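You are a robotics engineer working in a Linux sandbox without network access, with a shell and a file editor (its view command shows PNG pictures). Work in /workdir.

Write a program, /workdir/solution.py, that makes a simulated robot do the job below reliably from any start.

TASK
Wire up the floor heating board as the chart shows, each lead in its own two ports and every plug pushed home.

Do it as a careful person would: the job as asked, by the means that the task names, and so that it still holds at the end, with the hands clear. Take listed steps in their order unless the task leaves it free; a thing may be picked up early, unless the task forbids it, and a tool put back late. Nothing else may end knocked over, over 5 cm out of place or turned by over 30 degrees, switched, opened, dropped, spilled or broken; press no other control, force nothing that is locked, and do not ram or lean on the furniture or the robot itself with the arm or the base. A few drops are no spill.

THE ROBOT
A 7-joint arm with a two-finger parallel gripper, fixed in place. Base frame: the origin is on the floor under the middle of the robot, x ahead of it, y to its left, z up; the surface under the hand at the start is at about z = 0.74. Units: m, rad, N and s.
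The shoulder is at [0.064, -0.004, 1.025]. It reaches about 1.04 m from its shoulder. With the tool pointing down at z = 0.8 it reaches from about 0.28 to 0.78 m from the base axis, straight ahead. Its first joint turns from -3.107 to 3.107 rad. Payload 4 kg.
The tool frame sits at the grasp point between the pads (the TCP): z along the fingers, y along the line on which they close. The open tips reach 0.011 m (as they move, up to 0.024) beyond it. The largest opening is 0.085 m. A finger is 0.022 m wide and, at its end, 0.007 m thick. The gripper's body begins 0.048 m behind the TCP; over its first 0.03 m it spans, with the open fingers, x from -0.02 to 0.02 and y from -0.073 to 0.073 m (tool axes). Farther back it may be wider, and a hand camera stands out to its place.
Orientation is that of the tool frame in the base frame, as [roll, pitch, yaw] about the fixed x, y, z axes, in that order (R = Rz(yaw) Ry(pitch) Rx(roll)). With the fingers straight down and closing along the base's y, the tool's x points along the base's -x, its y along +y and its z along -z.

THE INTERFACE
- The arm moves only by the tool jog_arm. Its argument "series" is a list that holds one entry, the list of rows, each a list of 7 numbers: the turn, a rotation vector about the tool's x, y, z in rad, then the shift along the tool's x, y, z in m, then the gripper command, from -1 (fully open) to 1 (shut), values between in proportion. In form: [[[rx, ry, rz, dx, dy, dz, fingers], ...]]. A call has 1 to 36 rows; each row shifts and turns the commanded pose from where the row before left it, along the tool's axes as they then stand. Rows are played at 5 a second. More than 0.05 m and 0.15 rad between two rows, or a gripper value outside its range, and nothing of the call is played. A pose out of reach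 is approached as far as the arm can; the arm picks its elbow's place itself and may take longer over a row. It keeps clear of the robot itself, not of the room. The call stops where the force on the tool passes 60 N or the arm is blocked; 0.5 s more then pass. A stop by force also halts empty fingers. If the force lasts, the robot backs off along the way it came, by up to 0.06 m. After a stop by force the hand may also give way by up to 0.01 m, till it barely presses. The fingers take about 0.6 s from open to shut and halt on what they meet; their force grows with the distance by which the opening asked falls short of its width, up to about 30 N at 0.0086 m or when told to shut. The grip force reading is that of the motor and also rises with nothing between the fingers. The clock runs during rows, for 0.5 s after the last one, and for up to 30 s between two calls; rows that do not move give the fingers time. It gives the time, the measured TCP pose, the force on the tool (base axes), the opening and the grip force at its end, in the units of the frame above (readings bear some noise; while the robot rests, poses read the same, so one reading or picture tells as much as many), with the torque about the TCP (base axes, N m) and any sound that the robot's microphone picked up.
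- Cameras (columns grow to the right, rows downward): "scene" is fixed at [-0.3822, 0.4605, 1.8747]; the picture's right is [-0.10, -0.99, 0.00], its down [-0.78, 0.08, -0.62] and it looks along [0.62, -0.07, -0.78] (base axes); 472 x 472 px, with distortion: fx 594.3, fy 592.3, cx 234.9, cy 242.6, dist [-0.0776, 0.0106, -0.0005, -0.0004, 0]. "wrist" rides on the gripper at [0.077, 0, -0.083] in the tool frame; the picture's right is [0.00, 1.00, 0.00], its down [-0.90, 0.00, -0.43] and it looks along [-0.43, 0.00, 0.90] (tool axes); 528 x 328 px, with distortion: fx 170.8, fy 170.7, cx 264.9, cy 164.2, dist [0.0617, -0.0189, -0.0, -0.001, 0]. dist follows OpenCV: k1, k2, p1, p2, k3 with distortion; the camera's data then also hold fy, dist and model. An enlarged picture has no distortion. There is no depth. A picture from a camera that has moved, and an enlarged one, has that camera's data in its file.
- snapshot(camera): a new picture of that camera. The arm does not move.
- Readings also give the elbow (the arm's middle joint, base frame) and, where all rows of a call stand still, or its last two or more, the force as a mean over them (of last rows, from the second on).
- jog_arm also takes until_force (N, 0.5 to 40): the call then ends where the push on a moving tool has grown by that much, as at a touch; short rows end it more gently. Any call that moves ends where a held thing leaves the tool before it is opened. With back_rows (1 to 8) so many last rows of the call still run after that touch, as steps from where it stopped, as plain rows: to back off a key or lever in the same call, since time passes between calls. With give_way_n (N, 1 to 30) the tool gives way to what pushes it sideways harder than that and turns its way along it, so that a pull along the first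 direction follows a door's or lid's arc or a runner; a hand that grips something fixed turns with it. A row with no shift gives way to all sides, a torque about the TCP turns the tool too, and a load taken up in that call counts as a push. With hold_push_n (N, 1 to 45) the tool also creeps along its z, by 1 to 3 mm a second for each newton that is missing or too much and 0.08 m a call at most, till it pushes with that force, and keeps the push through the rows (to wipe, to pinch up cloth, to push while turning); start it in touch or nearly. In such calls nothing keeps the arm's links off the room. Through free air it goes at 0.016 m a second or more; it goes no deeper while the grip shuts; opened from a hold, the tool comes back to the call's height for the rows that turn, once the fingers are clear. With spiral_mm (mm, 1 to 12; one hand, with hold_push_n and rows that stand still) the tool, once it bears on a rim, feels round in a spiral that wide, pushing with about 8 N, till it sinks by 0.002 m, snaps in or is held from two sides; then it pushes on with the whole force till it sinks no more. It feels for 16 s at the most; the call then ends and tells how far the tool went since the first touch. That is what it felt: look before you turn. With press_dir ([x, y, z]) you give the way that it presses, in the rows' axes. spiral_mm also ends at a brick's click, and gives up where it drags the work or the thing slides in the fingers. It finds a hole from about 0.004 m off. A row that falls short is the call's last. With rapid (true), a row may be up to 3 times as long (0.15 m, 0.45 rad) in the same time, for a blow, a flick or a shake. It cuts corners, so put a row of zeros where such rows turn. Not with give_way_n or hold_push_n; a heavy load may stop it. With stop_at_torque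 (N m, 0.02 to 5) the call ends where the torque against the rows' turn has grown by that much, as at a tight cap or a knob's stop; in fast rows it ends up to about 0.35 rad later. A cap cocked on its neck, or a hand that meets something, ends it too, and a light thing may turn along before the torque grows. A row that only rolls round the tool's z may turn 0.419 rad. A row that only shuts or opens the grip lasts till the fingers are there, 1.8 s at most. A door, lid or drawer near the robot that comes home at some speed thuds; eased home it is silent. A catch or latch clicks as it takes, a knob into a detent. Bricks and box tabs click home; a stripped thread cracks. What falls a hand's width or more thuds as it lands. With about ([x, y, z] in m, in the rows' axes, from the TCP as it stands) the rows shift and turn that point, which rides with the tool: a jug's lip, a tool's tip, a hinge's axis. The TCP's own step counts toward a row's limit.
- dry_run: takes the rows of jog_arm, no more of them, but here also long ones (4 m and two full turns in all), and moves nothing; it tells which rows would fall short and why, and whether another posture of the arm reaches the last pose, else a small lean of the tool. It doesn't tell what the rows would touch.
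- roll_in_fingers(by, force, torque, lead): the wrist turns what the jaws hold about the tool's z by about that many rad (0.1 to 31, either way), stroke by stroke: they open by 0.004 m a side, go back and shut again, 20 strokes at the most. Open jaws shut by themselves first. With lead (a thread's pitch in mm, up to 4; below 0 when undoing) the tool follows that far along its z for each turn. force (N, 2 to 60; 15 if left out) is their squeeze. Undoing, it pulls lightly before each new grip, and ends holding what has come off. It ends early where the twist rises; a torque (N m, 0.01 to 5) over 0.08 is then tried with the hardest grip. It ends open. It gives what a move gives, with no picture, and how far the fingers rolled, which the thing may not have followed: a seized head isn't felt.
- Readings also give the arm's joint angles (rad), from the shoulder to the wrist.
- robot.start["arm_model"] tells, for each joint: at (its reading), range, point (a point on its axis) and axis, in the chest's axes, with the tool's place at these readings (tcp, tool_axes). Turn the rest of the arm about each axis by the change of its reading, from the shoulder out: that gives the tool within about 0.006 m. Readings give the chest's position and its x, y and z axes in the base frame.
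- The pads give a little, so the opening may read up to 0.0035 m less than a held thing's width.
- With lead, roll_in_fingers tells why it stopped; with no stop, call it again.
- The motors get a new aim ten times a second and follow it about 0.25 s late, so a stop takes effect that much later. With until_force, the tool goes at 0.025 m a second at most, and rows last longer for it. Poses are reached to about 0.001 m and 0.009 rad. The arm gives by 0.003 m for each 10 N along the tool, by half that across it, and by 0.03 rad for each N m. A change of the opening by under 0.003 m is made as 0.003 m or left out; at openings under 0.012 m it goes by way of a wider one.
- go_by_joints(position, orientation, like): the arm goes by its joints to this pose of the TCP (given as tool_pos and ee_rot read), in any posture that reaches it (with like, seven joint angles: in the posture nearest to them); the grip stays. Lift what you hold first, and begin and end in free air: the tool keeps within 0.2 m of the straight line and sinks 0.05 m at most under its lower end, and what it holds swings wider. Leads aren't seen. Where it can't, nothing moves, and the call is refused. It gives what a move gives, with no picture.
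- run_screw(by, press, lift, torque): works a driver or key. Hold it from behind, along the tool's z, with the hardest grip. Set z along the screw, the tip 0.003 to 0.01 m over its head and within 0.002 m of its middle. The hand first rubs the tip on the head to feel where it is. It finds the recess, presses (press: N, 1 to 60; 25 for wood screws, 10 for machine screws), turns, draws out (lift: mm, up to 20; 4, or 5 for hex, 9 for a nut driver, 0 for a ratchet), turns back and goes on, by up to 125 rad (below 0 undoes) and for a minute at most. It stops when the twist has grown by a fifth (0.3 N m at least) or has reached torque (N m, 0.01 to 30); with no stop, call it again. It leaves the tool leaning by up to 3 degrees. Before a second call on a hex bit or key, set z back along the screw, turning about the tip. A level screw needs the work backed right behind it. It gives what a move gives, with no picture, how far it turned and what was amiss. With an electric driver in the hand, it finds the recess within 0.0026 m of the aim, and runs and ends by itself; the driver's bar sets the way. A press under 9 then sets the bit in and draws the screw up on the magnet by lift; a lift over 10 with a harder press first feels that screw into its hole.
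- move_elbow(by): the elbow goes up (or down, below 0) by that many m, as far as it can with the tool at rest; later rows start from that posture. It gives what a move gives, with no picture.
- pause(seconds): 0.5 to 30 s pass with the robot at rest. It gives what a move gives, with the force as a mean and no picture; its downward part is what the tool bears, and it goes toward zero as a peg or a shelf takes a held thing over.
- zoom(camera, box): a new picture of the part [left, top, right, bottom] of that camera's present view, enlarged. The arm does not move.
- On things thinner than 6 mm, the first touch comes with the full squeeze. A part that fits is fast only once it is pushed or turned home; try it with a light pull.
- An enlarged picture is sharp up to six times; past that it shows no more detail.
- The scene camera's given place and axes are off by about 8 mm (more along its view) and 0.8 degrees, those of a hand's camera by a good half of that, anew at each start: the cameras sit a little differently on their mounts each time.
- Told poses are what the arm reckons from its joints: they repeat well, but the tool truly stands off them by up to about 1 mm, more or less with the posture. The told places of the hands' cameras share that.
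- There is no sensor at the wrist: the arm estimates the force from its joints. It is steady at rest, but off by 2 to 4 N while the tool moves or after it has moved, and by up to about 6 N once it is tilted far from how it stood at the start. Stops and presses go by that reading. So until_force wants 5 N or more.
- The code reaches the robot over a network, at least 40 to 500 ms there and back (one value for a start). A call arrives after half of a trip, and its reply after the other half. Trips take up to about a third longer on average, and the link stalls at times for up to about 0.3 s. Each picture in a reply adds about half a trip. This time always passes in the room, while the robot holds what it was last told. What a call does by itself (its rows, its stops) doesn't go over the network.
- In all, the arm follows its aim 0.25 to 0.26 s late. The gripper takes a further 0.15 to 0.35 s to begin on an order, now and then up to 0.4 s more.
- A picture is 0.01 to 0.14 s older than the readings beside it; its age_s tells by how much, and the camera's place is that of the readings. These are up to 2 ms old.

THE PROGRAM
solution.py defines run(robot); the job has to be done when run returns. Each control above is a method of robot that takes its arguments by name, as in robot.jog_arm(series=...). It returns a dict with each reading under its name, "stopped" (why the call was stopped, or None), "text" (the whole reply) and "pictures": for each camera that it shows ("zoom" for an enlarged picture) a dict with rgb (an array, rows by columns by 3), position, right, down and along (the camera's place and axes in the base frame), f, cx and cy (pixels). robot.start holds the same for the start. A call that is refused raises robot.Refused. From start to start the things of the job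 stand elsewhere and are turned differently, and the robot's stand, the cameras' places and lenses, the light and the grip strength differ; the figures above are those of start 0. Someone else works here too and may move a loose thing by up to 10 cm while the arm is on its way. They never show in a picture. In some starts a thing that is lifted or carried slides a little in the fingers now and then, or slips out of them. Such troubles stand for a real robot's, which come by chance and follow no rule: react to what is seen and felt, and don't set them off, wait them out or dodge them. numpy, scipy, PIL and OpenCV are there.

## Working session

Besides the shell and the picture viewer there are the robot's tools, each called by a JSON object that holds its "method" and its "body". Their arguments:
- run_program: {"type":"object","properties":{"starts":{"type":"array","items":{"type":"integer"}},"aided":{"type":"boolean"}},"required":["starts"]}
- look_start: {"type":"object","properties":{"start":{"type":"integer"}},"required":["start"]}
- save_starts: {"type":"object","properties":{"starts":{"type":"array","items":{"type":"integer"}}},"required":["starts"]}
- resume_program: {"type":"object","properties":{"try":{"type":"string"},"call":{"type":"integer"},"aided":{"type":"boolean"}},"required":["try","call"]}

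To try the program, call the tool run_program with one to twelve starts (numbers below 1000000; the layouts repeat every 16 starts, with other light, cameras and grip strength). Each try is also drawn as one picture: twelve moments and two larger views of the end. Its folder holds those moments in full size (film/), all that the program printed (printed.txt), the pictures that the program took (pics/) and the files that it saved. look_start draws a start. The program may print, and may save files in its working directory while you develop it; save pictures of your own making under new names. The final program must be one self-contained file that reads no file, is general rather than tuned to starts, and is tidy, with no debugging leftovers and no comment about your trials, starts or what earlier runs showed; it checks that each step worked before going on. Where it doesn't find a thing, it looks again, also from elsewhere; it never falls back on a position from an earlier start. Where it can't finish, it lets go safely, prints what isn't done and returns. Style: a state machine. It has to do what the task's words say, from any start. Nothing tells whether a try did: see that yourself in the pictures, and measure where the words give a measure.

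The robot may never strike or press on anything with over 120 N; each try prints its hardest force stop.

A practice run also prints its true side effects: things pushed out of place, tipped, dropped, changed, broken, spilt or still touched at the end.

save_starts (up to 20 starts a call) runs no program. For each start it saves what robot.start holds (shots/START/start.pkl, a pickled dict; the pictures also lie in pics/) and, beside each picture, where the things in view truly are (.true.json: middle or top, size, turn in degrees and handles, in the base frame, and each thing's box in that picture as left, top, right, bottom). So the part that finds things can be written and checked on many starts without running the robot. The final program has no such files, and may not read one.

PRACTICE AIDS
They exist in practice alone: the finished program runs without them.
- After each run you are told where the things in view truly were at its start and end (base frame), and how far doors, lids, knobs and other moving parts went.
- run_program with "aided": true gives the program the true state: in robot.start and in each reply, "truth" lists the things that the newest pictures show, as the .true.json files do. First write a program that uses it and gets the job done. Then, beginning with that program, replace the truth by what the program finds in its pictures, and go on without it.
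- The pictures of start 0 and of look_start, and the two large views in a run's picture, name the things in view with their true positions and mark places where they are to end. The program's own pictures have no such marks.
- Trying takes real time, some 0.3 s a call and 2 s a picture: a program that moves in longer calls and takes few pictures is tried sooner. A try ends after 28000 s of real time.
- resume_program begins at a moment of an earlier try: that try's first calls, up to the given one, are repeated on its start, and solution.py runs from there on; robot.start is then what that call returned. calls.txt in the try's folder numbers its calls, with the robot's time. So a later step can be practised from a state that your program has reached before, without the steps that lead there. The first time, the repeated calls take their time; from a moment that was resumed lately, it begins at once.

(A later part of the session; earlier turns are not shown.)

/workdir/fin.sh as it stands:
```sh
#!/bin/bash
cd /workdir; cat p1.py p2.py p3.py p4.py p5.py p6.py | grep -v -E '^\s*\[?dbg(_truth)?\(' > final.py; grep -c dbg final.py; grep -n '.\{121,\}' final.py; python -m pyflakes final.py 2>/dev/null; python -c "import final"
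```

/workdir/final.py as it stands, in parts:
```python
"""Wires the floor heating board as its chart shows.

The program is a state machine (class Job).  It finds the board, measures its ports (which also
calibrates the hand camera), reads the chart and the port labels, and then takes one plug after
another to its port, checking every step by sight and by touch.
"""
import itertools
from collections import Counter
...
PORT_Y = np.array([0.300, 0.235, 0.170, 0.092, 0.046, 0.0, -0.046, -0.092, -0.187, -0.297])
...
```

```bash
cd /workdir; python - <<'E'
s=open('p1.py').read()
old=s[:s.index('import itertools')]
new='''"""Wires the floor heating board as its chart shows.

The program is a state machine (class Job).  It finds the board, measures its ports (which also
calibrates the arm's joints and the hand camera), reads the chart and the port labels, and then
takes one plug after another to its port, checking every step by sight and by touch.
"""
'''
open('p1.py','w').write(s.replace(old,new))
E
./fin.sh && cp final.py solution.py; head -12 solution.py; grep -n -E 'open\(|pickle|truth|imwrite|savez' solution.py; ls runs | sed 's/.*start//' | sort -n | uniq | tr '\n' ' '; python -c "
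for s in [512000,523009,534002,545011,556004,567013,578006,589015,600008,611001,622010,633003]: print(s,s%16)"
```

```text
0
"""Wires the floor heating board as its chart shows.

The program is a state machine (class Job).  It finds the board, measures its ports (which also
calibrates the arm's joints and the hand camera), reads the chart and the port labels, and then
takes one plug after another to its port, checking every step by sight and by touch.
"""
import itertools
from collections import Counter
from dataclasses import dataclass
from enum import Enum, auto
from functools import cache, cached_property

0 1 2 3 4 5 6 7 8 9 10 11 12 13 14 15 16 17 18 20 22 25 101 202 303 404 505 606 707 711 719 721 730 733 734 744 751 752 757 50003 60005 70007 80008 90001 90010 123456 123490 123507 123524 123541 123558 123575 123592 123609 123643 123660 123677 250014 260015 270001 280010 290005 300007 310011 320012 330003 340004 350006 360008 410009 420013 512000 0
523009 1
534002 2
545011 3
556004 4
567013 5
578006 6
589015 7
600008 8
611001 9
622010 10
633003 11
```

{"method": "run_program", "body": {"starts": [512000,523009,534002,545011,556004,567013,578006,589015,600008,611001,622010,633003]}}

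```text
start 512000: the program ran to its end; ended at 696 s after 369 calls; force stops 0; side effects: none; picture: runs/028_start512000/film.png
truly, at the start (base frame, m): red lead middle [0.299, 0.287, 0.744]; red plug middle [0.366, 0.392, 0.748], turned -57.0 degrees; red plug middle [0.42, 0.291, 0.748], turned -60.0 degrees; blue lead middle [0.146, 0.467, 0.743]; blue plug middle [0.213, 0.569, 0.748], turned -60.0 degrees; blue plug middle [0.268, 0.472, 0.748], turned -60.0 degrees; yellow lead middle [0.388, 0.27, 0.743]; yellow plug middle [0.459, 0.369, 0.748], turned -63.0 degrees; yellow plug middle [0.51, 0.269, 0.748], turned -62.0 degrees; green lead middle [0.516, 0.024, 0.742]; green plug middle [0.583, 0.128, 0.748], turned -52.0 degrees; green plug middle [0.626, 0.047, 0.748], turned -52.0 degrees; black lead middle [0.527, 0.135, 0.743]; black plug middle [0.563, 0.252, 0.748], turned -44.0 degrees; black plug middle [0.643, 0.173, 0.748], turned -44.0 degrees
truly, at the end (base frame, m): red lead middle [0.321, 0.441, 0.762]; red plug middle [0.315, 0.584, 0.785], turned -44.0 degrees; red plug middle [0.462, 0.437, 0.785], turned -45.0 degrees; blue lead middle [0.378, 0.388, 0.768]; blue plug middle [0.361, 0.538, 0.785], turned -45.0 degrees; blue plug middle [0.527, 0.372, 0.785], turned -46.0 degrees; yellow lead middle [0.377, 0.374, 0.762]; yellow plug middle [0.407, 0.492, 0.785], turned -45.0 degrees; yellow plug middle [0.495, 0.404, 0.785], turned -45.0 degrees; green lead middle [0.551, 0.199, 0.762]; green plug middle [0.592, 0.307, 0.785], turned -45.0 degrees; green plug middle [0.659, 0.239, 0.785], turned -45.0 degrees; black lead middle [0.584, 0.186, 0.77]; black plug middle [0.56, 0.339, 0.785], turned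 -45.0 degrees; black plug middle [0.737, 0.162, 0.785], turned -45.0 degrees; wiring chart middle [0.68, 0.673, 0.873], turned -47.0 degrees
All ten plugs are home.

start 523009: the program ran to its end; ended at 566 s after 341 calls; force stops 0; side effects: none; picture: runs/028_start523009/film.png
truly, at the start (base frame, m): red lead middle [0.424, 0.18, 0.741]; red plug middle [0.408, 0.301, 0.748], turned -20.0 degrees; red plug middle [0.513, 0.262, 0.748], turned -20.0 degrees; blue lead middle [0.377, 0.322, 0.743]; blue plug middle [0.355, 0.442, 0.748], turned -17.0 degrees; blue plug middle [0.462, 0.409, 0.748], turned -17.0 degrees; yellow lead middle [0.602, 0.171, 0.743]; yellow plug middle [0.642, 0.286, 0.748], turned -46.0 degrees; yellow plug middle [0.719, 0.205, 0.748], turned -46.0 degrees; green lead middle [0.657, -0.045, 0.742]; green plug middle [0.712, 0.064, 0.748], turned -54.0 degrees; green plug middle [0.778, -0.027, 0.748], turned -54.0 degrees; black lead middle [0.652, 0.11, 0.744]; black plug middle [0.682, 0.235, 0.748], turned -37.0 degrees; black plug middle [0.759, 0.152, 0.748], turned -36.0 degrees
truly, at the end (base frame, m): red lead middle [0.443, 0.397, 0.761]; red plug middle [0.421, 0.548, 0.785], turned -44.0 degrees; red plug middle [0.568, 0.401, 0.785], turned -45.0 degrees; blue lead middle [0.479, 0.364, 0.764]; blue plug middle [0.467, 0.502, 0.785], turned -45.0 degrees; blue plug middle [0.633, 0.336, 0.785], turned -45.0 degrees; yellow lead middle [0.482, 0.339, 0.763]; yellow plug middle [0.513, 0.456, 0.785], turned -45.0 degrees; yellow plug middle [0.601, 0.369, 0.785], turned -45.0 degrees; green lead middle [0.658, 0.161, 0.764]; green plug middle [0.698, 0.271, 0.785], turned -45.0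 degrees; green plug middle [0.765, 0.204, 0.785], turned -45.0 degrees; black lead middle [0.683, 0.193, 0.778]; black plug middle [0.665, 0.304, 0.785], turned -48.0 degrees; black plug middle [0.842, 0.126, 0.785], turned -48.0 degrees
All ten plugs are home.

start 534002: the program ran to its end; ended at 625 s after 358 calls; force stops 0; side effects: none; picture: runs/028_start534002/film.png
truly, at the start (base frame, m): red lead middle [0.392, 0.228, 0.742]; red plug middle [0.381, 0.35, 0.748], turned -23.0 degrees; red plug middle [0.486, 0.306, 0.748], turned -22.0 degrees; blue lead middle [0.259, 0.459, 0.743]; blue plug middle [0.294, 0.576, 0.748], turned -44.0 degrees; blue plug middle [0.375, 0.499, 0.748], turned -44.0 degrees; yellow lead middle [0.439, 0.312, 0.743]; yellow plug middle [0.497, 0.42, 0.748], turned -56.0 degrees; yellow plug middle [0.559, 0.327, 0.748], turned -56.0 degrees; green lead middle [0.637, 0.038, 0.744]; green plug middle [0.646, 0.162, 0.748], turned -32.0 degrees; green plug middle [0.741, 0.099, 0.748], turned -32.0 degrees; black lead middle [0.597, 0.145, 0.743]; black plug middle [0.633, 0.262, 0.748], turned -44.0 degrees; black plug middle [0.713, 0.184, 0.748], turned -44.0 degrees
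truly, at the end (base frame, m): red lead middle [0.39, 0.442, 0.764]; red plug middle [0.386, 0.584, 0.785], turned -44.0 degrees; red plug middle [0.533, 0.437, 0.785], turned -46.0 degrees; blue lead middle [0.448, 0.389, 0.769]; blue plug middle [0.432, 0.538, 0.785], turned -45.0 degrees; blue plug middle [0.598, 0.372, 0.785], turned -46.0 degrees; yellow lead middle [0.448, 0.374, 0.761]; yellow plug middle [0.478, 0.492, 0.785], turned -45.0 degrees; yellow plug middle [0.565, 0.404, 0.785], turned -45.0 degrees; green lead middle [0.621, 0.199, 0.762]; green plug middle [0.663, 0.307, 0.785], turned -45.0 degrees; green plug middle [0.73, 0.24, 0.785], turned -45.0 degrees; black lead middle [0.655, 0.187, 0.77]; black plug middle [0.63, 0.339, 0.785], turned -45.0 degrees; black plug middle [0.808, 0.162, 0.785], turned -45.0 degrees
All ten plugs are home.

start 545011: the program ran to its end; ended at 658 s after 365 calls; force stops 0; side effects: none; picture: runs/028_start545011/film.png
truly, at the start (base frame, m): red lead middle [0.241, 0.301, 0.743]; red plug middle [0.253, 0.419, 0.748], turned -38.0 degrees; red plug middle [0.358, 0.357, 0.748], turned -38.0 degrees; blue lead middle [0.065, 0.573, 0.743]; blue plug middle [0.111, 0.687, 0.748], turned -49.0 degrees; blue plug middle [0.184, 0.602, 0.748], turned -49.0 degrees; yellow lead middle [0.267, 0.307, 0.744]; yellow plug middle [0.33, 0.413, 0.748], turned -58.0 degrees; yellow plug middle [0.394, 0.308, 0.748], turned -63.0 degrees; green lead middle [0.559, 0.057, 0.743]; green plug middle [0.589, 0.175, 0.748], turned -42.0 degrees; green plug middle [0.673, 0.101, 0.748], turned -41.0 degrees; black lead middle [0.383, 0.209, 0.743]; black plug middle [0.444, 0.315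, 0.748], turned -57.0 degrees; black plug middle [0.505, 0.221, 0.748], turned -57.0 degrees
truly, at the end (base frame, m): red lead middle [0.215, 0.477, 0.762]; red plug middle [0.209, 0.619, 0.785], turned -44.0 degrees; red plug middle [0.356, 0.472, 0.785], turned -45.0 degrees; blue lead middle [0.273, 0.426, 0.761]; blue plug middle [0.255, 0.573, 0.785], turned -45.0 degrees; blue plug middle [0.421, 0.407, 0.785], turned -45.0 degrees; yellow lead middle [0.271, 0.409, 0.763]; yellow plug middle [0.301, 0.527, 0.785], turned -45.0 degrees; yellow plug middle [0.389, 0.44, 0.785], turned -45.0 degrees; green lead middle [0.445, 0.234, 0.763]; green plug middle [0.486, 0.342, 0.785], turned -45.0 degrees; green plug middle [0.553, 0.275, 0.785], turned -45.0 degrees; black lead middle [0.48, 0.223, 0.762]; black plug middle [0.454, 0.374, 0.785], turned -45.0 degrees; black plug middle [0.631, 0.197, 0.785], turned -45.0 degrees; wiring chart middle [0.574, 0.674, 0.873], turned -40.0 degrees
All ten plugs are home.

start 556004: the program ran to its end; ended at 581 s after 337 calls; force stops 0; side effects: none; picture: runs/028_start556004/film.png
truly, at the start (base frame, m): red lead middle [0.311, 0.234, 0.742]; red plug middle [0.388, 0.33, 0.748], turned -66.0 degrees; red plug middle [0.433, 0.228, 0.748], turned -66.0 degrees; blue lead middle [0.297, 0.334, 0.743]; blue plug middle [0.297, 0.43, 0.748], turned -10.0 degrees; blue plug middle [0.407, 0.41, 0.748], turned -10.0 degrees; yellow lead middle [0.461, 0.2, 0.743]; yellow plug middle [0.473, 0.322, 0.748], turned -33.0 degrees; yellow plug middle [0.567, 0.261, 0.748], turned -33.0 degrees; green lead middle [0.505, 0.03, 0.741]; green plug middle [0.576, 0.13, 0.748], turned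 -62.0 degrees; green plug middle [0.627, 0.03, 0.748], turned -63.0 degrees; black lead middle [0.58, 0.097, 0.743]; black plug middle [0.615, 0.214, 0.748], turned -44.0 degrees; black plug middle [0.696, 0.136, 0.748], turned -44.0 degrees
truly, at the end (base frame, m): red lead middle [0.351, 0.412, 0.763]; red plug middle [0.35, 0.548, 0.785], turned -44.0 degrees; red plug middle [0.497, 0.402, 0.785], turned -45.0 degrees; blue lead middle [0.407, 0.368, 0.766]; blue plug middle [0.396, 0.502, 0.785], turned -44.0 degrees; blue plug middle [0.562, 0.337, 0.785], turned -46.0 degrees; yellow lead middle [0.42, 0.331, 0.764]; yellow plug middle [0.442, 0.456, 0.785], turned -45.0 degrees; yellow plug middle [0.53, 0.369, 0.785], turned -45.0 degrees; green lead middle [0.587, 0.162, 0.763]; green plug middle [0.628, 0.271, 0.785], turned -45.0 degrees; green plug middle [0.695, 0.204, 0.785], turned -45.0 degrees; black lead middle [0.622, 0.153, 0.763]; black plug middle [0.595, 0.304, 0.785], turned -45.0 degrees; black plug middle [0.773, 0.126, 0.785], turned -45.0 degrees; wiring chart middle [0.753, 0.5, 0.873], turned -43.0 degrees
All ten plugs are home.

start 567013: the program ran to its end; ended at 575 s after 346 calls; force stops 0; side effects: none; picture: runs/028_start567013/film.png
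truly, at the start (base frame, m): red lead middle [0.395, 0.179, 0.744]; red plug middle [0.454, 0.29, 0.748], turned -51.0 degrees; red plug middle [0.513, 0.194, 0.748], turned -54.0 degrees; blue lead middle [0.29, 0.233, 0.743]; blue plug middle [0.294, 0.355, 0.748], turned -29.0 degrees; blue plug middle [0.392, 0.3, 0.748], turned -31.0 degrees; yellow lead middle [0.456, 0.131, 0.743]; yellow plug middle [0.479, 0.252, 0.748], turned -39.0 degrees; yellow plug middle [0.566, 0.182, 0.748], turned -39.0 degrees; green lead middle [0.658, -0.132, 0.743]; green plug middle [0.653, -0.01, 0.748], turned -25.0 degrees; green plug middle [0.755, -0.057, 0.748], turned -25.0 degrees; black lead middle [0.539, -0.01, 0.743]; black plug middle [0.537, 0.112, 0.748], turned -27.0 degrees; black plug middle [0.637, 0.062, 0.748], turned -27.0 degrees
truly, at the end (base frame, m): red lead middle [0.356, 0.336, 0.762]; red plug middle [0.35, 0.478, 0.785], turned -45.0 degrees; red plug middle [0.497, 0.331, 0.785], turned -45.0 degrees; blue lead middle [0.413, 0.283, 0.768]; blue plug middle [0.396, 0.432, 0.785], turned -45.0 degrees; blue plug middle [0.563, 0.266, 0.785], turned -45.0 degrees; yellow lead middle [0.412, 0.268, 0.762]; yellow plug middle [0.442, 0.386, 0.785], turned -45.0 degrees; yellow plug middle [0.53, 0.298, 0.785], turned -45.0 degrees; green lead middle [0.586, 0.093, 0.763]; green plug middle [0.628, 0.201, 0.785], turned -45.0 degrees; green plug middle [0.695, 0.134, 0.785], turned -45.0 degrees; black lead middle [0.622, 0.082, 0.762]; black plug middle [0.595, 0.233, 0.785], turned -44.0 degrees; black plug middle [0.773, 0.056, 0.785], turned -45.0 degrees
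All ten plugs are home.

start 578006: the program ran to its end; ended at 694 s after 379 calls; force stops 0; side effects: none; picture: runs/028_start578006/film.png
truly, at the start (base frame, m): red lead middle [0.233, 0.311, 0.742]; red plug middle [0.302, 0.412, 0.748], turned -62.0 degrees; red plug middle [0.355, 0.313, 0.748], turned -62.0 degrees; blue lead middle [0.081, 0.569, 0.743]; blue plug middle [0.131, 0.68, 0.748], turned -51.0 degrees; blue plug middle [0.201, 0.593, 0.748], turned -51.0 degrees; yellow lead middle [0.331, 0.347, 0.743]; yellow plug middle [0.387, 0.456, 0.748], turned -55.0 degrees; yellow plug middle [0.452, 0.365, 0.748], turned -55.0 degrees; green lead middle [0.458, 0.135, 0.744]; green plug middle [0.483, 0.255, 0.748], turned -39.0 degrees; green plug middle [0.57, 0.185, 0.748], turned -39.0 degrees; black lead middle [0.397, 0.18, 0.743]; black plug middle [0.434, 0.296, 0.748], turned -45.0 degrees; black plug middle [0.513, 0.217, 0.748], turned -45.0 degrees
truly, at the end (base frame, m): red lead middle [0.252, 0.51, 0.762]; red plug middle [0.244, 0.654, 0.785], turned -44.0 degrees; red plug middle [0.391, 0.508, 0.785], turned -46.0 degrees; blue lead middle [0.307, 0.459, 0.768]; blue plug middle [0.29, 0.609, 0.785], turned -45.0 degrees; blue plug middle [0.456, 0.443, 0.785], turned -46.0 degrees; yellow lead middle [0.306, 0.445, 0.762]; yellow plug middle [0.336, 0.563, 0.785], turned -45.0 degrees; yellow plug middle [0.424, 0.475, 0.785], turned -45.0 degrees; green lead middle [0.48, 0.27, 0.762]; green plug middle [0.521, 0.377, 0.785], turned -45.0 degrees; green plug middle [0.589, 0.31, 0.785], turned -45.0 degrees; black lead middle [0.513, 0.257, 0.77]; black plug middle [0.489, 0.41, 0.785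], turned -45.0 degrees; black plug middle [0.666, 0.232, 0.785], turned -45.0 degrees; wiring chart middle [0.586, 0.695, 0.873], turned -41.0 degrees
All ten plugs are home.

start 589015: the program ran to its end; ended at 767 s after 402 calls; force stops 0; side effects: none; picture: runs/028_start589015/film.png
truly, at the start (base frame, m): red lead middle [0.395, 0.212, 0.743]; red plug middle [0.437, 0.329, 0.748], turned -48.0 degrees; red plug middle [0.511, 0.243, 0.748], turned -44.0 degrees; blue lead middle [0.258, 0.302, 0.743]; blue plug middle [0.286, 0.421, 0.748], turned -41.0 degrees; blue plug middle [0.371, 0.348, 0.748], turned -41.0 degrees; yellow lead middle [0.447, 0.136, 0.746]; yellow plug middle [0.467, 0.258, 0.748], turned -35.0 degrees; yellow plug middle [0.552, 0.193, 0.748], turned -32.0 degrees; green lead middle [0.74, -0.123, 0.743]; green plug middle [0.709, -0.005, 0.748], turned -13.0 degrees; green plug middle [0.818, -0.029, 0.748], turned -13.0 degrees; black lead middle [0.516, 0.062, 0.743]; black plug middle [0.589, 0.155, 0.748], turned -67.0 degrees; black plug middle [0.64, 0.059, 0.748], turned -65.0 degrees
truly, at the end (base frame, m): red lead middle [0.37, 0.328, 0.767]; red plug middle [0.351, 0.478, 0.785], turned -45.0 degrees; red plug middle [0.497, 0.331, 0.785], turned -45.0 degrees; blue lead middle [0.409, 0.288, 0.769]; blue plug middle [0.396, 0.432, 0.785], turned -45.0 degrees; blue plug middle [0.563, 0.266, 0.785], turned -45.0 degrees; yellow lead middle [0.412, 0.268, 0.761]; yellow plug middle [0.442, 0.386, 0.785], turned -45.0 degrees; yellow plug middle [0.53, 0.298, 0.785], turned -45.0 degrees; green lead middle [0.586, 0.092, 0.763]; green plug middle [0.628, 0.2, 0.785], turned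 -45.0 degrees; green plug middle [0.695, 0.133, 0.785], turned -45.0 degrees; black lead middle [0.622, 0.082, 0.762]; black plug middle [0.595, 0.233, 0.785], turned -44.0 degrees; black plug middle [0.773, 0.056, 0.785], turned -45.0 degrees; wiring chart middle [0.725, 0.532, 0.873], turned -49.0 degrees
All ten plugs are home.

start 600008: the program ran to its end; ended at 616 s after 375 calls; force stops 0; side effects: none; picture: runs/028_start600008/film.png
truly, at the start (base frame, m): red lead middle [0.344, 0.161, 0.738]; red plug middle [0.368, 0.28, 0.748], turned -39.0 degrees; red plug middle [0.456, 0.21, 0.748], turned -39.0 degrees; blue lead middle [0.215, 0.335, 0.742]; blue plug middle [0.275, 0.441, 0.748], turned -57.0 degrees; blue plug middle [0.337, 0.348, 0.748], turned -57.0 degrees; yellow lead middle [0.393, 0.268, 0.743]; yellow plug middle [0.434, 0.384, 0.748], turned -47.0 degrees; yellow plug middle [0.511, 0.301, 0.748], turned -47.0 degrees; green lead middle [0.624, 0.011, 0.743]; green plug middle [0.722, 0.083, 0.748], turned -81.0 degrees; green plug middle [0.74, -0.028, 0.748], turned -81.0 degrees; black lead middle [0.524, 0.142, 0.743]; black plug middle [0.609, 0.23, 0.748], turned -71.0 degrees; black plug middle [0.645, 0.124, 0.748], turned -71.0 degrees
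truly, at the end (base frame, m): red lead middle [0.356, 0.407, 0.762]; red plug middle [0.35, 0.549, 0.785], turned -45.0 degrees; red plug middle [0.497, 0.401, 0.785], turned -45.0 degrees; blue lead middle [0.413, 0.353, 0.769]; blue plug middle [0.396, 0.502, 0.785], turned -45.0 degrees; blue plug middle [0.563, 0.336, 0.785], turned -45.0 degrees; yellow lead middle [0.412, 0.339, 0.762]; yellow plug middle [0.442, 0.457, 0.785], turned -45.0 degrees; yellow plug middle [0.53, 0.369, 0.785], turned -45.0 degrees; green lead middle [0.586, 0.163, 0.763]; green plug middle [0.628, 0.271, 0.785], turned -45.0 degrees; green plug middle [0.695, 0.204, 0.785], turned -45.0 degrees; black lead middle [0.622, 0.153, 0.762]; black plug middle [0.595, 0.304, 0.785], turned -45.0 degrees; black plug middle [0.773, 0.126, 0.785], turned -45.0 degrees
All ten plugs are home.

start 611001: the program ran to its end; ended at 715 s after 369 calls; force stops 0; side effects: none; picture: runs/028_start611001/film.png
truly, at the start (base frame, m): red lead middle [0.321, 0.181, 0.743]; red plug middle [0.323, 0.299, 0.748], turned -32.0 degrees; red plug middle [0.424, 0.251, 0.748], turned -29.0 degrees; blue lead middle [0.159, 0.442, 0.743]; blue plug middle [0.156, 0.564, 0.748], turned -25.0 degrees; blue plug middle [0.257, 0.516, 0.748], turned -25.0 degrees; yellow lead middle [0.378, 0.222, 0.743]; yellow plug middle [0.421, 0.338, 0.748], turned -49.0 degrees; yellow plug middle [0.495, 0.253, 0.748], turned -44.0 degrees; green lead middle [0.474, 0.035, 0.744]; green plug middle [0.49, 0.156, 0.748], turned -33.0 degrees; green plug middle [0.581, 0.093, 0.748], turned -34.0 degrees; black lead middle [0.503, 0.104, 0.743]; black plug middle [0.525, 0.224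, 0.748], turned -38.0 degrees; black plug middle [0.614, 0.156, 0.748], turned -38.0 degrees
truly, at the end (base frame, m): red lead middle [0.286, 0.406, 0.762]; red plug middle [0.28, 0.548, 0.785], turned -45.0 degrees; red plug middle [0.427, 0.402, 0.785], turned -45.0 degrees; blue lead middle [0.343, 0.353, 0.768]; blue plug middle [0.326, 0.502, 0.785], turned -45.0 degrees; blue plug middle [0.492, 0.337, 0.785], turned -45.0 degrees; yellow lead middle [0.342, 0.338, 0.762]; yellow plug middle [0.372, 0.457, 0.785], turned -45.0 degrees; yellow plug middle [0.459, 0.369, 0.785], turned -45.0 degrees; green lead middle [0.515, 0.164, 0.762]; green plug middle [0.557, 0.271, 0.785], turned -45.0 degrees; green plug middle [0.624, 0.204, 0.785], turned -45.0 degrees; black lead middle [0.549, 0.151, 0.77]; black plug middle [0.524, 0.304, 0.785], turned -45.0 degrees; black plug middle [0.702, 0.126, 0.785], turned -45.0 degrees
All ten plugs are home.

start 622010: the program ran to its end; ended at 681 s after 364 calls; force stops 0; side effects: none; picture: runs/028_start622010/film.png
truly, at the start (base frame, m): red lead middle [0.315, 0.251, 0.745]; red plug middle [0.344, 0.371, 0.748], turned -52.0 degrees; red plug middle [0.463, 0.245, 0.748], turned -74.0 degrees; blue lead middle [0.132, 0.476, 0.743]; blue plug middle [0.215, 0.565, 0.748], turned -70.0 degrees; blue plug middle [0.253, 0.46, 0.748], turned -70.0 degrees; yellow lead middle [0.403, 0.223, 0.744]; yellow plug middle [0.422, 0.344, 0.748], turned -38.0 degrees; yellow plug middle [0.512, 0.278, 0.748], turned -36.0 degrees; green lead middle [0.445, 0.016, 0.741]; green plug middle [0.508, 0.121, 0.748], turned -58.0 degrees; green plug middle [0.567, 0.026, 0.748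], turned -58.0 degrees; black lead middle [0.386, 0.217, 0.744]; black plug middle [0.468, 0.311, 0.748], turned -66.0 degrees; black plug middle [0.507, 0.203, 0.748], turned -70.0 degrees
truly, at the end (base frame, m): red lead middle [0.285, 0.407, 0.762]; red plug middle [0.28, 0.548, 0.785], turned -45.0 degrees; red plug middle [0.427, 0.402, 0.785], turned -46.0 degrees; blue lead middle [0.344, 0.355, 0.762]; blue plug middle [0.326, 0.503, 0.785], turned -45.0 degrees; blue plug middle [0.492, 0.337, 0.785], turned -46.0 degrees; yellow lead middle [0.341, 0.338, 0.763]; yellow plug middle [0.371, 0.457, 0.785], turned -45.0 degrees; yellow plug middle [0.459, 0.369, 0.785], turned -45.0 degrees; green lead middle [0.515, 0.164, 0.763]; green plug middle [0.557, 0.271, 0.785], turned -45.0 degrees; green plug middle [0.624, 0.204, 0.785], turned -45.0 degrees; black lead middle [0.551, 0.153, 0.762]; black plug middle [0.524, 0.304, 0.785], turned -45.0 degrees; black plug middle [0.702, 0.127, 0.785], turned -45.0 degrees; wiring chart middle [0.637, 0.571, 0.873], turned -44.0 degrees
All ten plugs are home.

start 633003: the program ran to its end; ended at 663 s after 342 calls; force stops 0; side effects: none; picture: runs/028_start633003/film.png
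truly, at the start (base frame, m): red lead middle [0.312, 0.284, 0.74]; red plug middle [0.349, 0.397, 0.748], turned -46.0 degrees; red plug middle [0.432, 0.318, 0.748], turned -49.0 degrees; blue lead middle [0.186, 0.515, 0.743]; blue plug middle [0.258, 0.614, 0.748], turned -63.0 degrees; blue plug middle [0.308, 0.514, 0.748], turned -63.0 degrees; yellow lead middle [0.405, 0.28, 0.744]; yellow plug middle [0.47, 0.389, 0.748], turned -54.0 degrees; yellow plug middle [0.522, 0.289, 0.748], turned -56.0 degrees; green lead middle [0.652, 0.095, 0.743]; green plug middle [0.747, 0.171, 0.748], turned -79.0 degrees; green plug middle [0.769, 0.061, 0.748], turned -79.0 degrees; black lead middle [0.447, 0.195, 0.744]; black plug middle [0.504, 0.315, 0.748], turned -47.0 degrees; black plug middle [0.557, 0.213, 0.748], turned -45.0 degrees
truly, at the end (base frame, m): red lead middle [0.372, 0.482, 0.78]; red plug middle [0.35, 0.619, 0.786], turned -45.0 degrees; red plug middle [0.497, 0.472, 0.785], turned -45.0 degrees; blue lead middle [0.414, 0.426, 0.761]; blue plug middle [0.396, 0.573, 0.785], turned -45.0 degrees; blue plug middle [0.562, 0.407, 0.785], turned -46.0 degrees; yellow lead middle [0.413, 0.409, 0.763]; yellow plug middle [0.442, 0.527, 0.785], turned -45.0 degrees; yellow plug middle [0.53, 0.44, 0.785], turned -45.0 degrees; green lead middle [0.586, 0.234, 0.763]; green plug middle [0.628, 0.342, 0.785], turned -45.0 degrees; green plug middle [0.695, 0.275, 0.785], turned -45.0 degrees; black lead middle [0.622, 0.224, 0.762]; black plug middle [0.595, 0.375, 0.785], turned -45.0 degrees; black plug middle [0.773, 0.197, 0.785], turned -45.0 degrees
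All ten plugs are home.
```

```bash
cd /workdir; cmp final.py solution.py && echo "solution.py == final.py"; ls runs/028_start523009 runs/028_start523009/film; head -5 runs/028_start523009/calls.txt | cut -c1-300; for r in runs/028_*; do echo "$r thud=$(grep -ci thud $r/calls.txt) snap=$(grep -ci snap $r/calls.txt) stopped=$(grep -ci stopped $r/calls.txt) | $(cat $r/printed.txt | tr '\n' ' ')"; done
```

```text
solution.py == final.py
runs/028_start523009:
calls.txt
film
film.png
pics
printed.txt
solution.py

runs/028_start523009/film:
00_0s.png
01_32s.png
02_56s.png
03_81s.png
04_110s.png
05_145s.png
06_196s.png
07_244s.png
08_303s.png
09_383s.png
10_475s.png
11_566s.png
1 1.0 s jog_arm
2 14.1 s go_by_joints
3 15.7 s jog_arm
4 15.8 s zoom
5 18.2 s jog_arm
runs/028_start512000 thud=0 snap=0 stopped=0 | All ten plugs are home. 
runs/028_start523009 thud=0 snap=0 stopped=0 | All ten plugs are home. 
runs/028_start534002 thud=0 snap=0 stopped=0 | All ten plugs are home. 
runs/028_start545011 thud=0 snap=0 stopped=0 | All ten plugs are home. 
runs/028_start556004 thud=0 snap=0 stopped=0 | All ten plugs are home. 
runs/028_start567013 thud=0 snap=0 stopped=0 | All ten plugs are home. 
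runs/028_start578006 thud=0 snap=0 stopped=0 | All ten plugs are home. 
runs/028_start589015 thud=0 snap=0 stopped=0 | All ten plugs are home. 
runs/028_start600008 thud=0 snap=0 stopped=0 | All ten plugs are home. 
runs/028_start611001 thud=0 snap=0 stopped=0 | All ten plugs are home. 
runs/028_start622010 thud=0 snap=0 stopped=0 | All ten plugs are home. 
runs/028_start633003 thud=0 snap=0 stopped=0 | All ten plugs are home. 
```

View /workdir/runs/028_start523009/film.png

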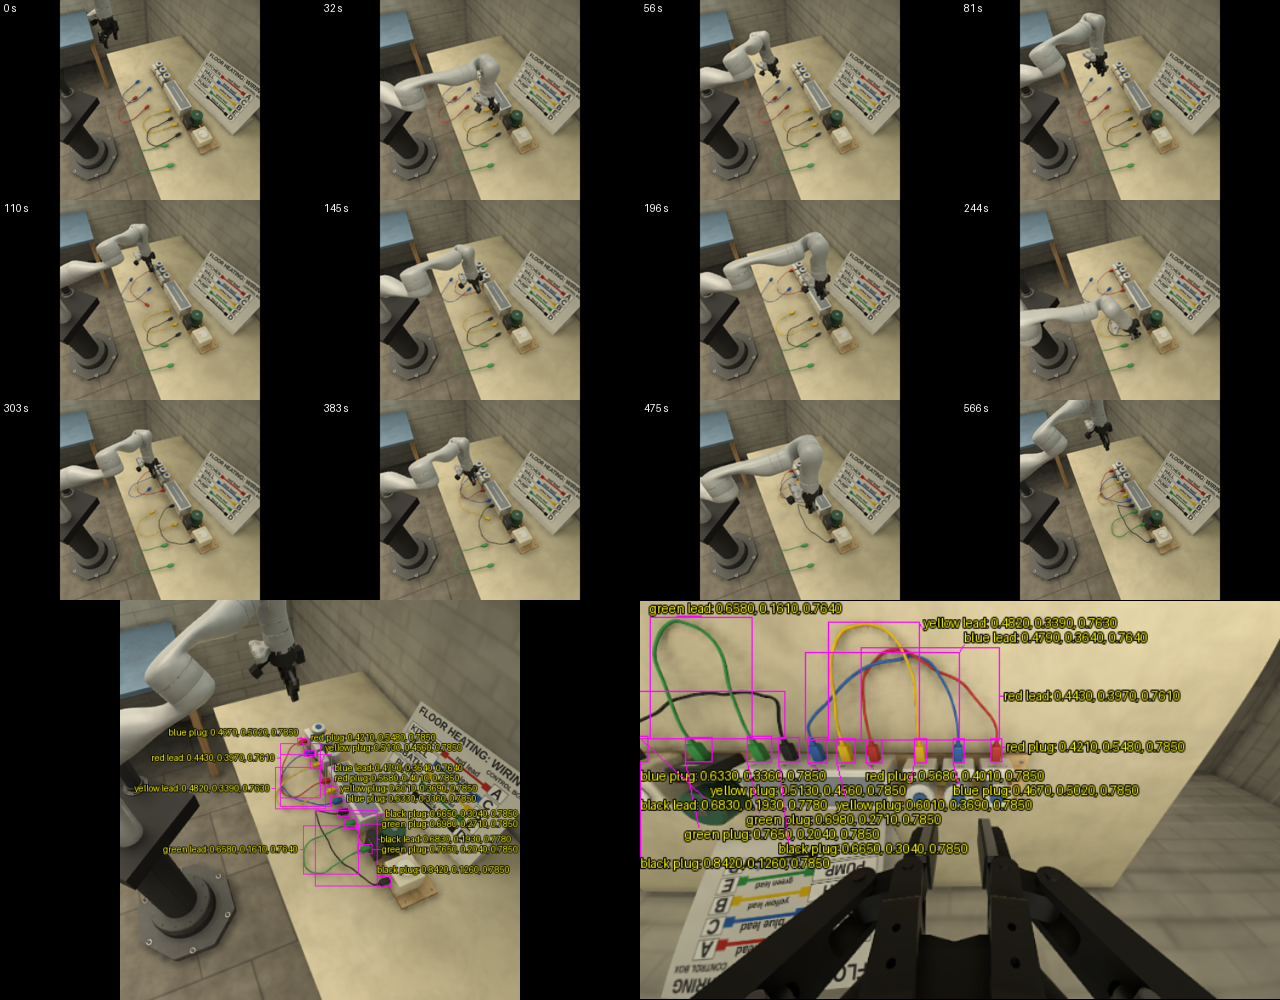

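```bash
cd /workdir; cat > chk.py <<'E'
import numpy as np
from final import PORT_Y
W={'red':(0,3),'blue':(1,5),'yellow':(2,4),'green':(7,8),'black':(6,9)}
D={ # true end x,y in mm: red, blue, yellow, green, black (two each)
512000:[315,584,462,437,361,538,527,372,407,492,495,404,592,307,659,239,560,339,737,162],
523009:[421,548,568,401,467,502,633,336,513,456,601,369,698,271,765,204,665,304,842,126],
534002:[386,584,533,437,432,538,598,372,478,492,565,404,663,307,730,240,630,339,808,162],
545011:[209,619,356,472,255,573,421,407,301,527,389,440,486,342,553,275,454,374,631,197],
556004:[350,548,497,402,396,502,562,337,442,456,530,369,628,271,695,204,595,304,773,126],
567013:[350,478,497,331,396,432,563,266,442,386,530,298,628,201,695,134,595,233,773,56],
578006:[244,654,391,508,290,609,456,443,336,563,424,475,521,377,589,310,489,410,666,232],
589015:[351,478,497,331,396,432,563,266,442,386,530,298,628,200,695,133,595,233,773,56],
600008:[350,549,497,401,396,502,563,336,442,457,530,369,628,271,695,204,595,304,773,126],
611001:[280,548,427,402,326,502,492,337,372,457,459,369,557,271,624,204,524,304,702,126],
622010:[280,548,427,402,326,503,492,337,371,457,459,369,557,271,624,204,524,304,702,127],
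633003:[350,619,497,472,396,573,562,407,442,527,530,440,628,342,695,275,595,375,773,197]}
ports=[p for c in W for p in W[c]]
a=np.array([1,1])/2**.5; l=np.array([-1,1])/2**.5
for s,v in D.items():
    P=np.reshape(v,(10,2)).astype(float)
    d=P@a; y=P@l-1000*PORT_Y[ports]
    print(s,'depth %.1f spread %+.1f..%+.1f  sideways %+.1f..%+.1f'%(np.median(d),*(np.array([d.min(),d.max()])-np.median(d)),*(np.array([y.min(),y.max()])-np.median(y))), ' black depth',np.round(d[8:]-np.median(d),1))
E
python chk.py; ls runs/028_start523009/pics | tail -14; tail -12 runs/028_start523009/calls.txt
for r in runs/028_*; do echo "$r zooms=$(grep -c zoom $r/calls.txt) calls=$(wc -l < $r/calls.txt)"; done
python - <<'E'
import glob
from PIL import Image
fs=sorted(glob.glob('/workdir/runs/028_start523009/pics/*zoom*.png'))[-4:]
ims=[Image.open(f).convert('RGB') for f in fs]; print(fs,[i.size for i in ims])
w,h=ims[0].size
M=Image.new('RGB',(2*w,2*h))
for k,i in enumerate(ims): M.paste(i,((k%2)*w,(k//2)*h))
M.thumbnail((1400,1400)); M.save('/workdir/v/end523009.png')
E
```

```text
512000 depth 635.7 spread -0.7..+0.0  sideways -0.5..+0.3  black depth [0. 0.]
523009 depth 685.2 spread -0.7..+0.7  sideways -0.3..+0.8  black depth [ 0.  -0.7]
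534002 depth 685.9 spread -0.7..+0.0  sideways -0.3..+0.3  black depth [-0.7  0. ]
545011 depth 585.5 spread +0.0..+0.7  sideways -0.6..+0.4  black depth [0. 0.]
556004 depth 635.7 spread -0.7..+0.0  sideways -0.5..+0.9  black depth [0. 0.]
567013 depth 585.5 spread +0.0..+0.7  sideways -0.2..+0.4  black depth [0.  0.7]
578006 depth 635.7 spread -0.7..+0.0  sideways -0.4..+0.7  black depth [ 0.  -0.7]
589015 depth 585.5 spread +0.0..+0.7  sideways -0.6..+0.6  black depth [0.  0.7]
600008 depth 635.7 spread -0.7..+0.0  sideways -0.5..+0.7  black depth [0. 0.]
611001 depth 585.5 spread +0.0..+0.7  sideways -0.6..+0.4  black depth [0. 0.]
622010 depth 585.5 spread +0.0..+0.7  sideways -0.8..+0.5  black depth [0.  0.7]
633003 depth 685.5 spread -0.4..+0.4  sideways -0.5..+0.3  black depth [0.4 0.4]
355_zoom.json
355_zoom.png
362_zoom.json
362_zoom.png
373_zoom.json
373_zoom.png
375_zoom.json
375_zoom.png
377_zoom.json
377_zoom.png
379_zoom.json
379_zoom.png
382_zoom.json
382_zoom.png
330 551.9 s zoom
331 554.0 s jog_arm
332 554.0 s zoom
333 556.8 s jog_arm
334 556.9 s zoom
335 558.5 s jog_arm
336 558.6 s zoom
337 560.6 s jog_arm
338 561.0 s zoom
339 562.1 s jog_arm
340 563.5 s jog_arm
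341 566.0 s jog_arm
runs/028_start512000 zooms=90 calls=369
runs/028_start523009 zooms=82 calls=341
runs/028_start534002 zooms=89 calls=358
runs/028_start545011 zooms=88 calls=365
runs/028_start556004 zooms=81 calls=336
runs/028_start567013 zooms=83 calls=346
runs/028_start578006 zooms=93 calls=379
runs/028_start589015 zooms=97 calls=402
runs/028_start600008 zooms=92 calls=375
runs/028_start611001 zooms=92 calls=368
runs/028_start622010 zooms=88 calls=363
runs/028_start633003 zooms=84 calls=342
['/workdir/runs/028_start523009/pics/375_zoom.png', '/workdir/runs/028_start523009/pics/377_zoom.png', '/workdir/runs/028_start523009/pics/379_zoom.png', '/workdir/runs/028_start523009/pics/382_zoom.png'] [(528, 328), (528, 328), (528, 328), (528, 328)]
```

View /workdir/v/end523009.png

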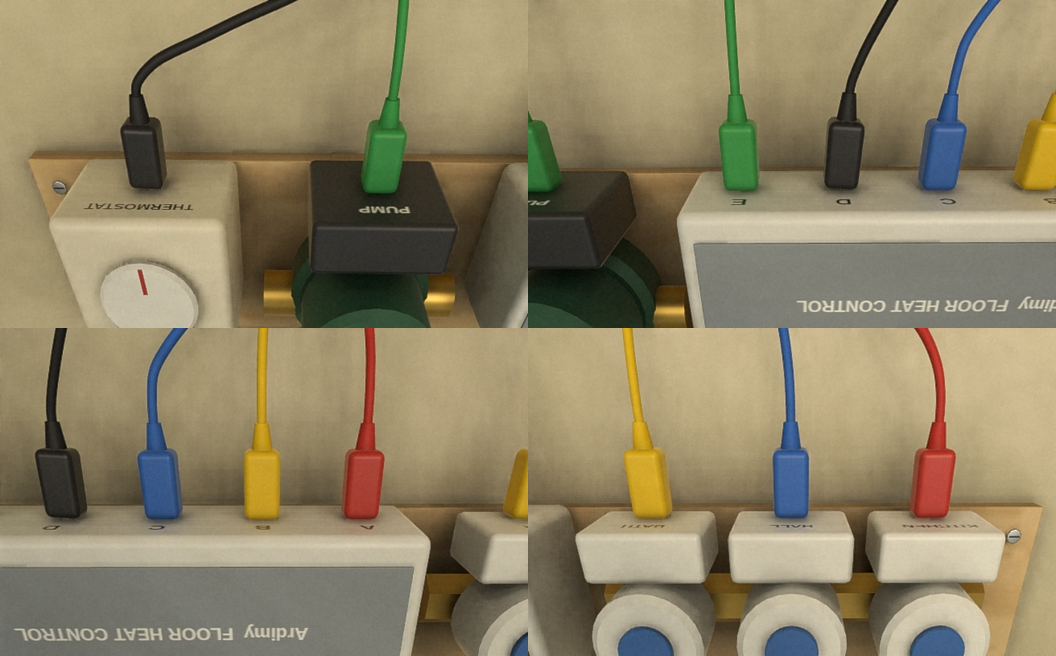

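{"method": "run_program", "body": {"starts": [644012,655005,666014,677007]}}

```text
start 644012: the program ran to its end; ended at 533 s after 324 calls; force stops 0; side effects: none; picture: runs/029_start644012/film.png
truly, at the start (base frame, m): red lead middle [0.256, 0.315, 0.745]; red plug middle [0.305, 0.425, 0.749], turned -54.0 degrees; red plug middle [0.378, 0.338, 0.748], turned -51.0 degrees; blue lead middle [0.183, 0.359, 0.741]; blue plug middle [0.137, 0.475, 0.748], turned -7.0 degrees; blue plug middle [0.252, 0.457, 0.748], turned -5.0 degrees; yellow lead middle [0.264, 0.429, 0.743]; yellow plug middle [0.325, 0.535, 0.748], turned -57.0 degrees; yellow plug middle [0.386, 0.44, 0.748], turned -57.0 degrees; green lead middle [0.541, 0.052, 0.743]; green plug middle [0.555, 0.173, 0.748], turned -34.0 degrees; green plug middle [0.648, 0.111, 0.748], turned -34.0 degrees; black lead middle [0.461, 0.248, 0.743]; black plug middle [0.498, 0.365, 0.748], turned -45.0 degrees; black plug middle [0.577, 0.286, 0.748], turned -45.0 degrees
truly, at the end (base frame, m): red lead middle [0.249, 0.511, 0.765]; red plug middle [0.244, 0.654, 0.785], turned -44.0 degrees; red plug middle [0.391, 0.508, 0.785], turned -45.0 degrees; blue lead middle [0.307, 0.459, 0.769]; blue plug middle [0.29, 0.609, 0.785], turned -45.0 degrees; blue plug middle [0.456, 0.443, 0.785], turned -46.0 degrees; yellow lead middle [0.304, 0.447, 0.762]; yellow plug middle [0.336, 0.563, 0.785], turned -45.0 degrees; yellow plug middle [0.424, 0.475, 0.785], turned -45.0 degrees; green lead middle [0.48, 0.269, 0.763]; green plug middle [0.521, 0.377, 0.785], turned -45.0 degrees; green plug middle [0.589, 0.31, 0.785], turned -45.0 degrees; black lead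 middle [0.515, 0.259, 0.763]; black plug middle [0.489, 0.41, 0.785], turned -45.0 degrees; black plug middle [0.666, 0.233, 0.785], turned -45.0 degrees
All ten plugs are home.

start 655005: the program ran to its end; ended at 625 s after 363 calls; force stops 0; side effects: none; picture: runs/029_start655005/film.png
truly, at the start (base frame, m): red lead middle [0.251, 0.39, 0.743]; red plug middle [0.236, 0.511, 0.748], turned -20.0 degrees; red plug middle [0.341, 0.473, 0.748], turned -20.0 degrees; blue lead middle [0.117, 0.536, 0.743]; blue plug middle [0.11, 0.658, 0.748], turned -24.0 degrees; blue plug middle [0.213, 0.613, 0.748], turned -24.0 degrees; yellow lead middle [0.352, 0.307, 0.743]; yellow plug middle [0.371, 0.427, 0.748], turned -37.0 degrees; yellow plug middle [0.461, 0.361, 0.748], turned -37.0 degrees; green lead middle [0.622, 0.079, 0.743]; green plug middle [0.648, 0.199, 0.748], turned -40.0 degrees; green plug middle [0.735, 0.127, 0.748], turned -40.0 degrees; black lead middle [0.321, 0.202, 0.74]; black plug middle [0.342, 0.323, 0.749], turned -38.0 degrees; black plug middle [0.431, 0.254, 0.748], turned -38.0 degrees
truly, at the end (base frame, m): red lead middle [0.25, 0.512, 0.762]; red plug middle [0.244, 0.654, 0.785], turned -44.0 degrees; red plug middle [0.391, 0.507, 0.785], turned -45.0 degrees; blue lead middle [0.307, 0.459, 0.769]; blue plug middle [0.29, 0.608, 0.786], turned -45.0 degrees; blue plug middle [0.456, 0.443, 0.785], turned -46.0 degrees; yellow lead middle [0.306, 0.445, 0.762]; yellow plug middle [0.336, 0.563, 0.785], turned -45.0 degrees; yellow plug middle [0.424, 0.475, 0.785], turned -45.0 degrees; green lead middle [0.48, 0.269, 0.763]; green plug middle [0.522, 0.377, 0.785], turned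 -45.0 degrees; green plug middle [0.589, 0.31, 0.785], turned -45.0 degrees; black lead middle [0.515, 0.259, 0.762]; black plug middle [0.489, 0.41, 0.785], turned -45.0 degrees; black plug middle [0.666, 0.232, 0.785], turned -45.0 degrees; wiring chart middle [0.604, 0.711, 0.873], turned -58.0 degrees
All ten plugs are home.

start 666014: the program ran to its end; ended at 702 s after 362 calls; force stops 0; side effects: none; picture: runs/029_start666014/film.png
truly, at the start (base frame, m): red lead middle [0.219, 0.369, 0.743]; red plug middle [0.27, 0.48, 0.748], turned -52.0 degrees; red plug middle [0.339, 0.391, 0.748], turned -52.0 degrees; blue lead middle [0.045, 0.441, 0.743]; blue plug middle [0.112, 0.544, 0.748], turned -60.0 degrees; blue plug middle [0.167, 0.446, 0.748], turned -60.0 degrees; yellow lead middle [0.431, 0.185, 0.743]; yellow plug middle [0.455, 0.304, 0.748], turned -40.0 degrees; yellow plug middle [0.543, 0.235, 0.748], turned -40.0 degrees; green lead middle [0.537, 0.04, 0.743]; green plug middle [0.498, 0.156, 0.748], turned -9.0 degrees; green plug middle [0.609, 0.139, 0.748], turned -9.0 degrees; black lead middle [0.358, 0.236, 0.744]; black plug middle [0.426, 0.339, 0.748], turned -61.0 degrees; black plug middle [0.48, 0.241, 0.748], turned -60.0 degrees; wiring chart middle [0.737, 0.521, 0.873], turned -46.0 degrees
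truly, at the end (base frame, m): red lead middle [0.25, 0.442, 0.762]; red plug middle [0.244, 0.584, 0.785], turned -45.0 degrees; red plug middle [0.391, 0.437, 0.785], turned -45.0 degrees; blue lead middle [0.307, 0.388, 0.769]; blue plug middle [0.29, 0.538, 0.785], turned -45.0 degrees; blue plug middle [0.456, 0.372, 0.785], turned -45.0 degrees; yellow lead middle [0.305, 0.375, 0.762]; yellow plug middle [0.336, 0.492, 0.785], turned -45.0 degrees; yellow plug middle [0.424, 0.404, 0.785], turned -45.0 degrees; green lead middle [0.481, 0.197, 0.764]; green plug middle [0.522, 0.307, 0.785], turned -45.0 degrees; green plug middle [0.589, 0.24, 0.785], turned -45.0 degrees; black lead middle [0.508, 0.222, 0.776]; black plug middle [0.488, 0.339, 0.785], turned -47.0 degrees; black plug middle [0.666, 0.161, 0.785], turned -43.0 degrees
All ten plugs are home.

start 677007: the program ran to its end; ended at 548 s after 330 calls; force stops 0; side effects: none; picture: runs/029_start677007/film.png
truly, at the start (base frame, m): red lead middle [0.233, 0.245, 0.742]; red plug middle [0.279, 0.358, 0.748], turned -50.0 degrees; red plug middle [0.352, 0.272, 0.748], turned -50.0 degrees; blue lead middle [0.112, 0.372, 0.742]; blue plug middle [0.083, 0.49, 0.748], turned -13.0 degrees; blue plug middle [0.191, 0.464, 0.748], turned -13.0 degrees; yellow lead middle [0.313, 0.261, 0.744]; yellow plug middle [0.372, 0.368, 0.748], turned -56.0 degrees; yellow plug middle [0.435, 0.276, 0.748], turned -56.0 degrees; green lead middle [0.532, 0.012, 0.743]; green plug middle [0.597, 0.108, 0.748], turned -62.0 degrees; green plug middle [0.655, 0.029, 0.748], turned -62.0 degrees; black lead middle [0.473, 0.132, 0.743]; black plug middle [0.509, 0.25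, 0.748], turned -39.0 degrees; black plug middle [0.582, 0.178, 0.748], turned -41.0 degrees
truly, at the end (base frame, m): red lead middle [0.249, 0.44, 0.768]; red plug middle [0.244, 0.584, 0.785], turned -45.0 degrees; red plug middle [0.391, 0.437, 0.785], turned -45.0 degrees; blue lead middle [0.307, 0.389, 0.768]; blue plug middle [0.29, 0.538, 0.785], turned -45.0 degrees; blue plug middle [0.456, 0.372, 0.785], turned -46.0 degrees; yellow lead middle [0.306, 0.374, 0.762]; yellow plug middle [0.336, 0.492, 0.785], turned -45.0 degrees; yellow plug middle [0.424, 0.404, 0.785], turned -45.0 degrees; green lead middle [0.48, 0.199, 0.763]; green plug middle [0.522, 0.307, 0.785], turned -45.0 degrees; green plug middle [0.589, 0.239, 0.785], turned -45.0 degrees; black lead middle [0.516, 0.188, 0.762]; black plug middle [0.489, 0.339, 0.785], turned -45.0 degrees; black plug middle [0.667, 0.162, 0.785], turned -45.0 degrees; wiring chart middle [0.581, 0.651, 0.873], turned -34.0 degrees
All ten plugs are home.
```

```bash
cd /workdir; python - <<'E'
s=open('chk.py').read()
a=s.index('512000:'); b=s.index('ports=')
s=s[:a]+'''644012:[244,654,391,508,290,609,456,443,336,563,424,475,521,377,589,310,489,410,666,233],
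655005:[244,654,391,507,290,608,456,443,336,563,424,475,522,377,589,310,489,410,666,232],
666014:[244,584,391,437,290,538,456,372,336,492,424,404,522,307,589,240,488,339,666,161],
677007:[244,584,391,437,290,538,456,372,336,492,424,404,522,307,589,239,489,339,667,162]}
'''+s[b:]
exec(s)
import glob
from PIL import Image
M=Image.new('RGB',(4*396,4*246))
for r,run in enumerate(sorted(glob.glob('runs/029_*'))):
    for k,f in enumerate(sorted(glob.glob(run+'/pics/*zoom*.png'))[-4:]):
        M.paste(Image.open(f).convert('RGB').resize((396,246),Image.LANCZOS),(k*396,r*246))
M.save('v/end029.png')
E
for r in runs/028_* runs/029_*; do cmp -s $r/solution.py solution.py || echo "differs: $r"; done; echo compared; grep -c -E 'dbg|truth|pickle|open\(' solution.py
```

```text
644012 depth 635.7 spread -0.7..+0.0  sideways -0.6..+0.5  black depth [0. 0.]
655005 depth 635.7 spread -0.7..+0.0  sideways -0.6..+0.8  black depth [ 0.  -0.7]
666014 depth 585.5 spread -0.7..+0.7  sideways -0.5..+0.3  black depth [-0.7 -0.7]
677007 depth 585.5 spread +0.0..+0.7  sideways -0.6..+0.5  black depth [0.  0.7]
compared
0
```

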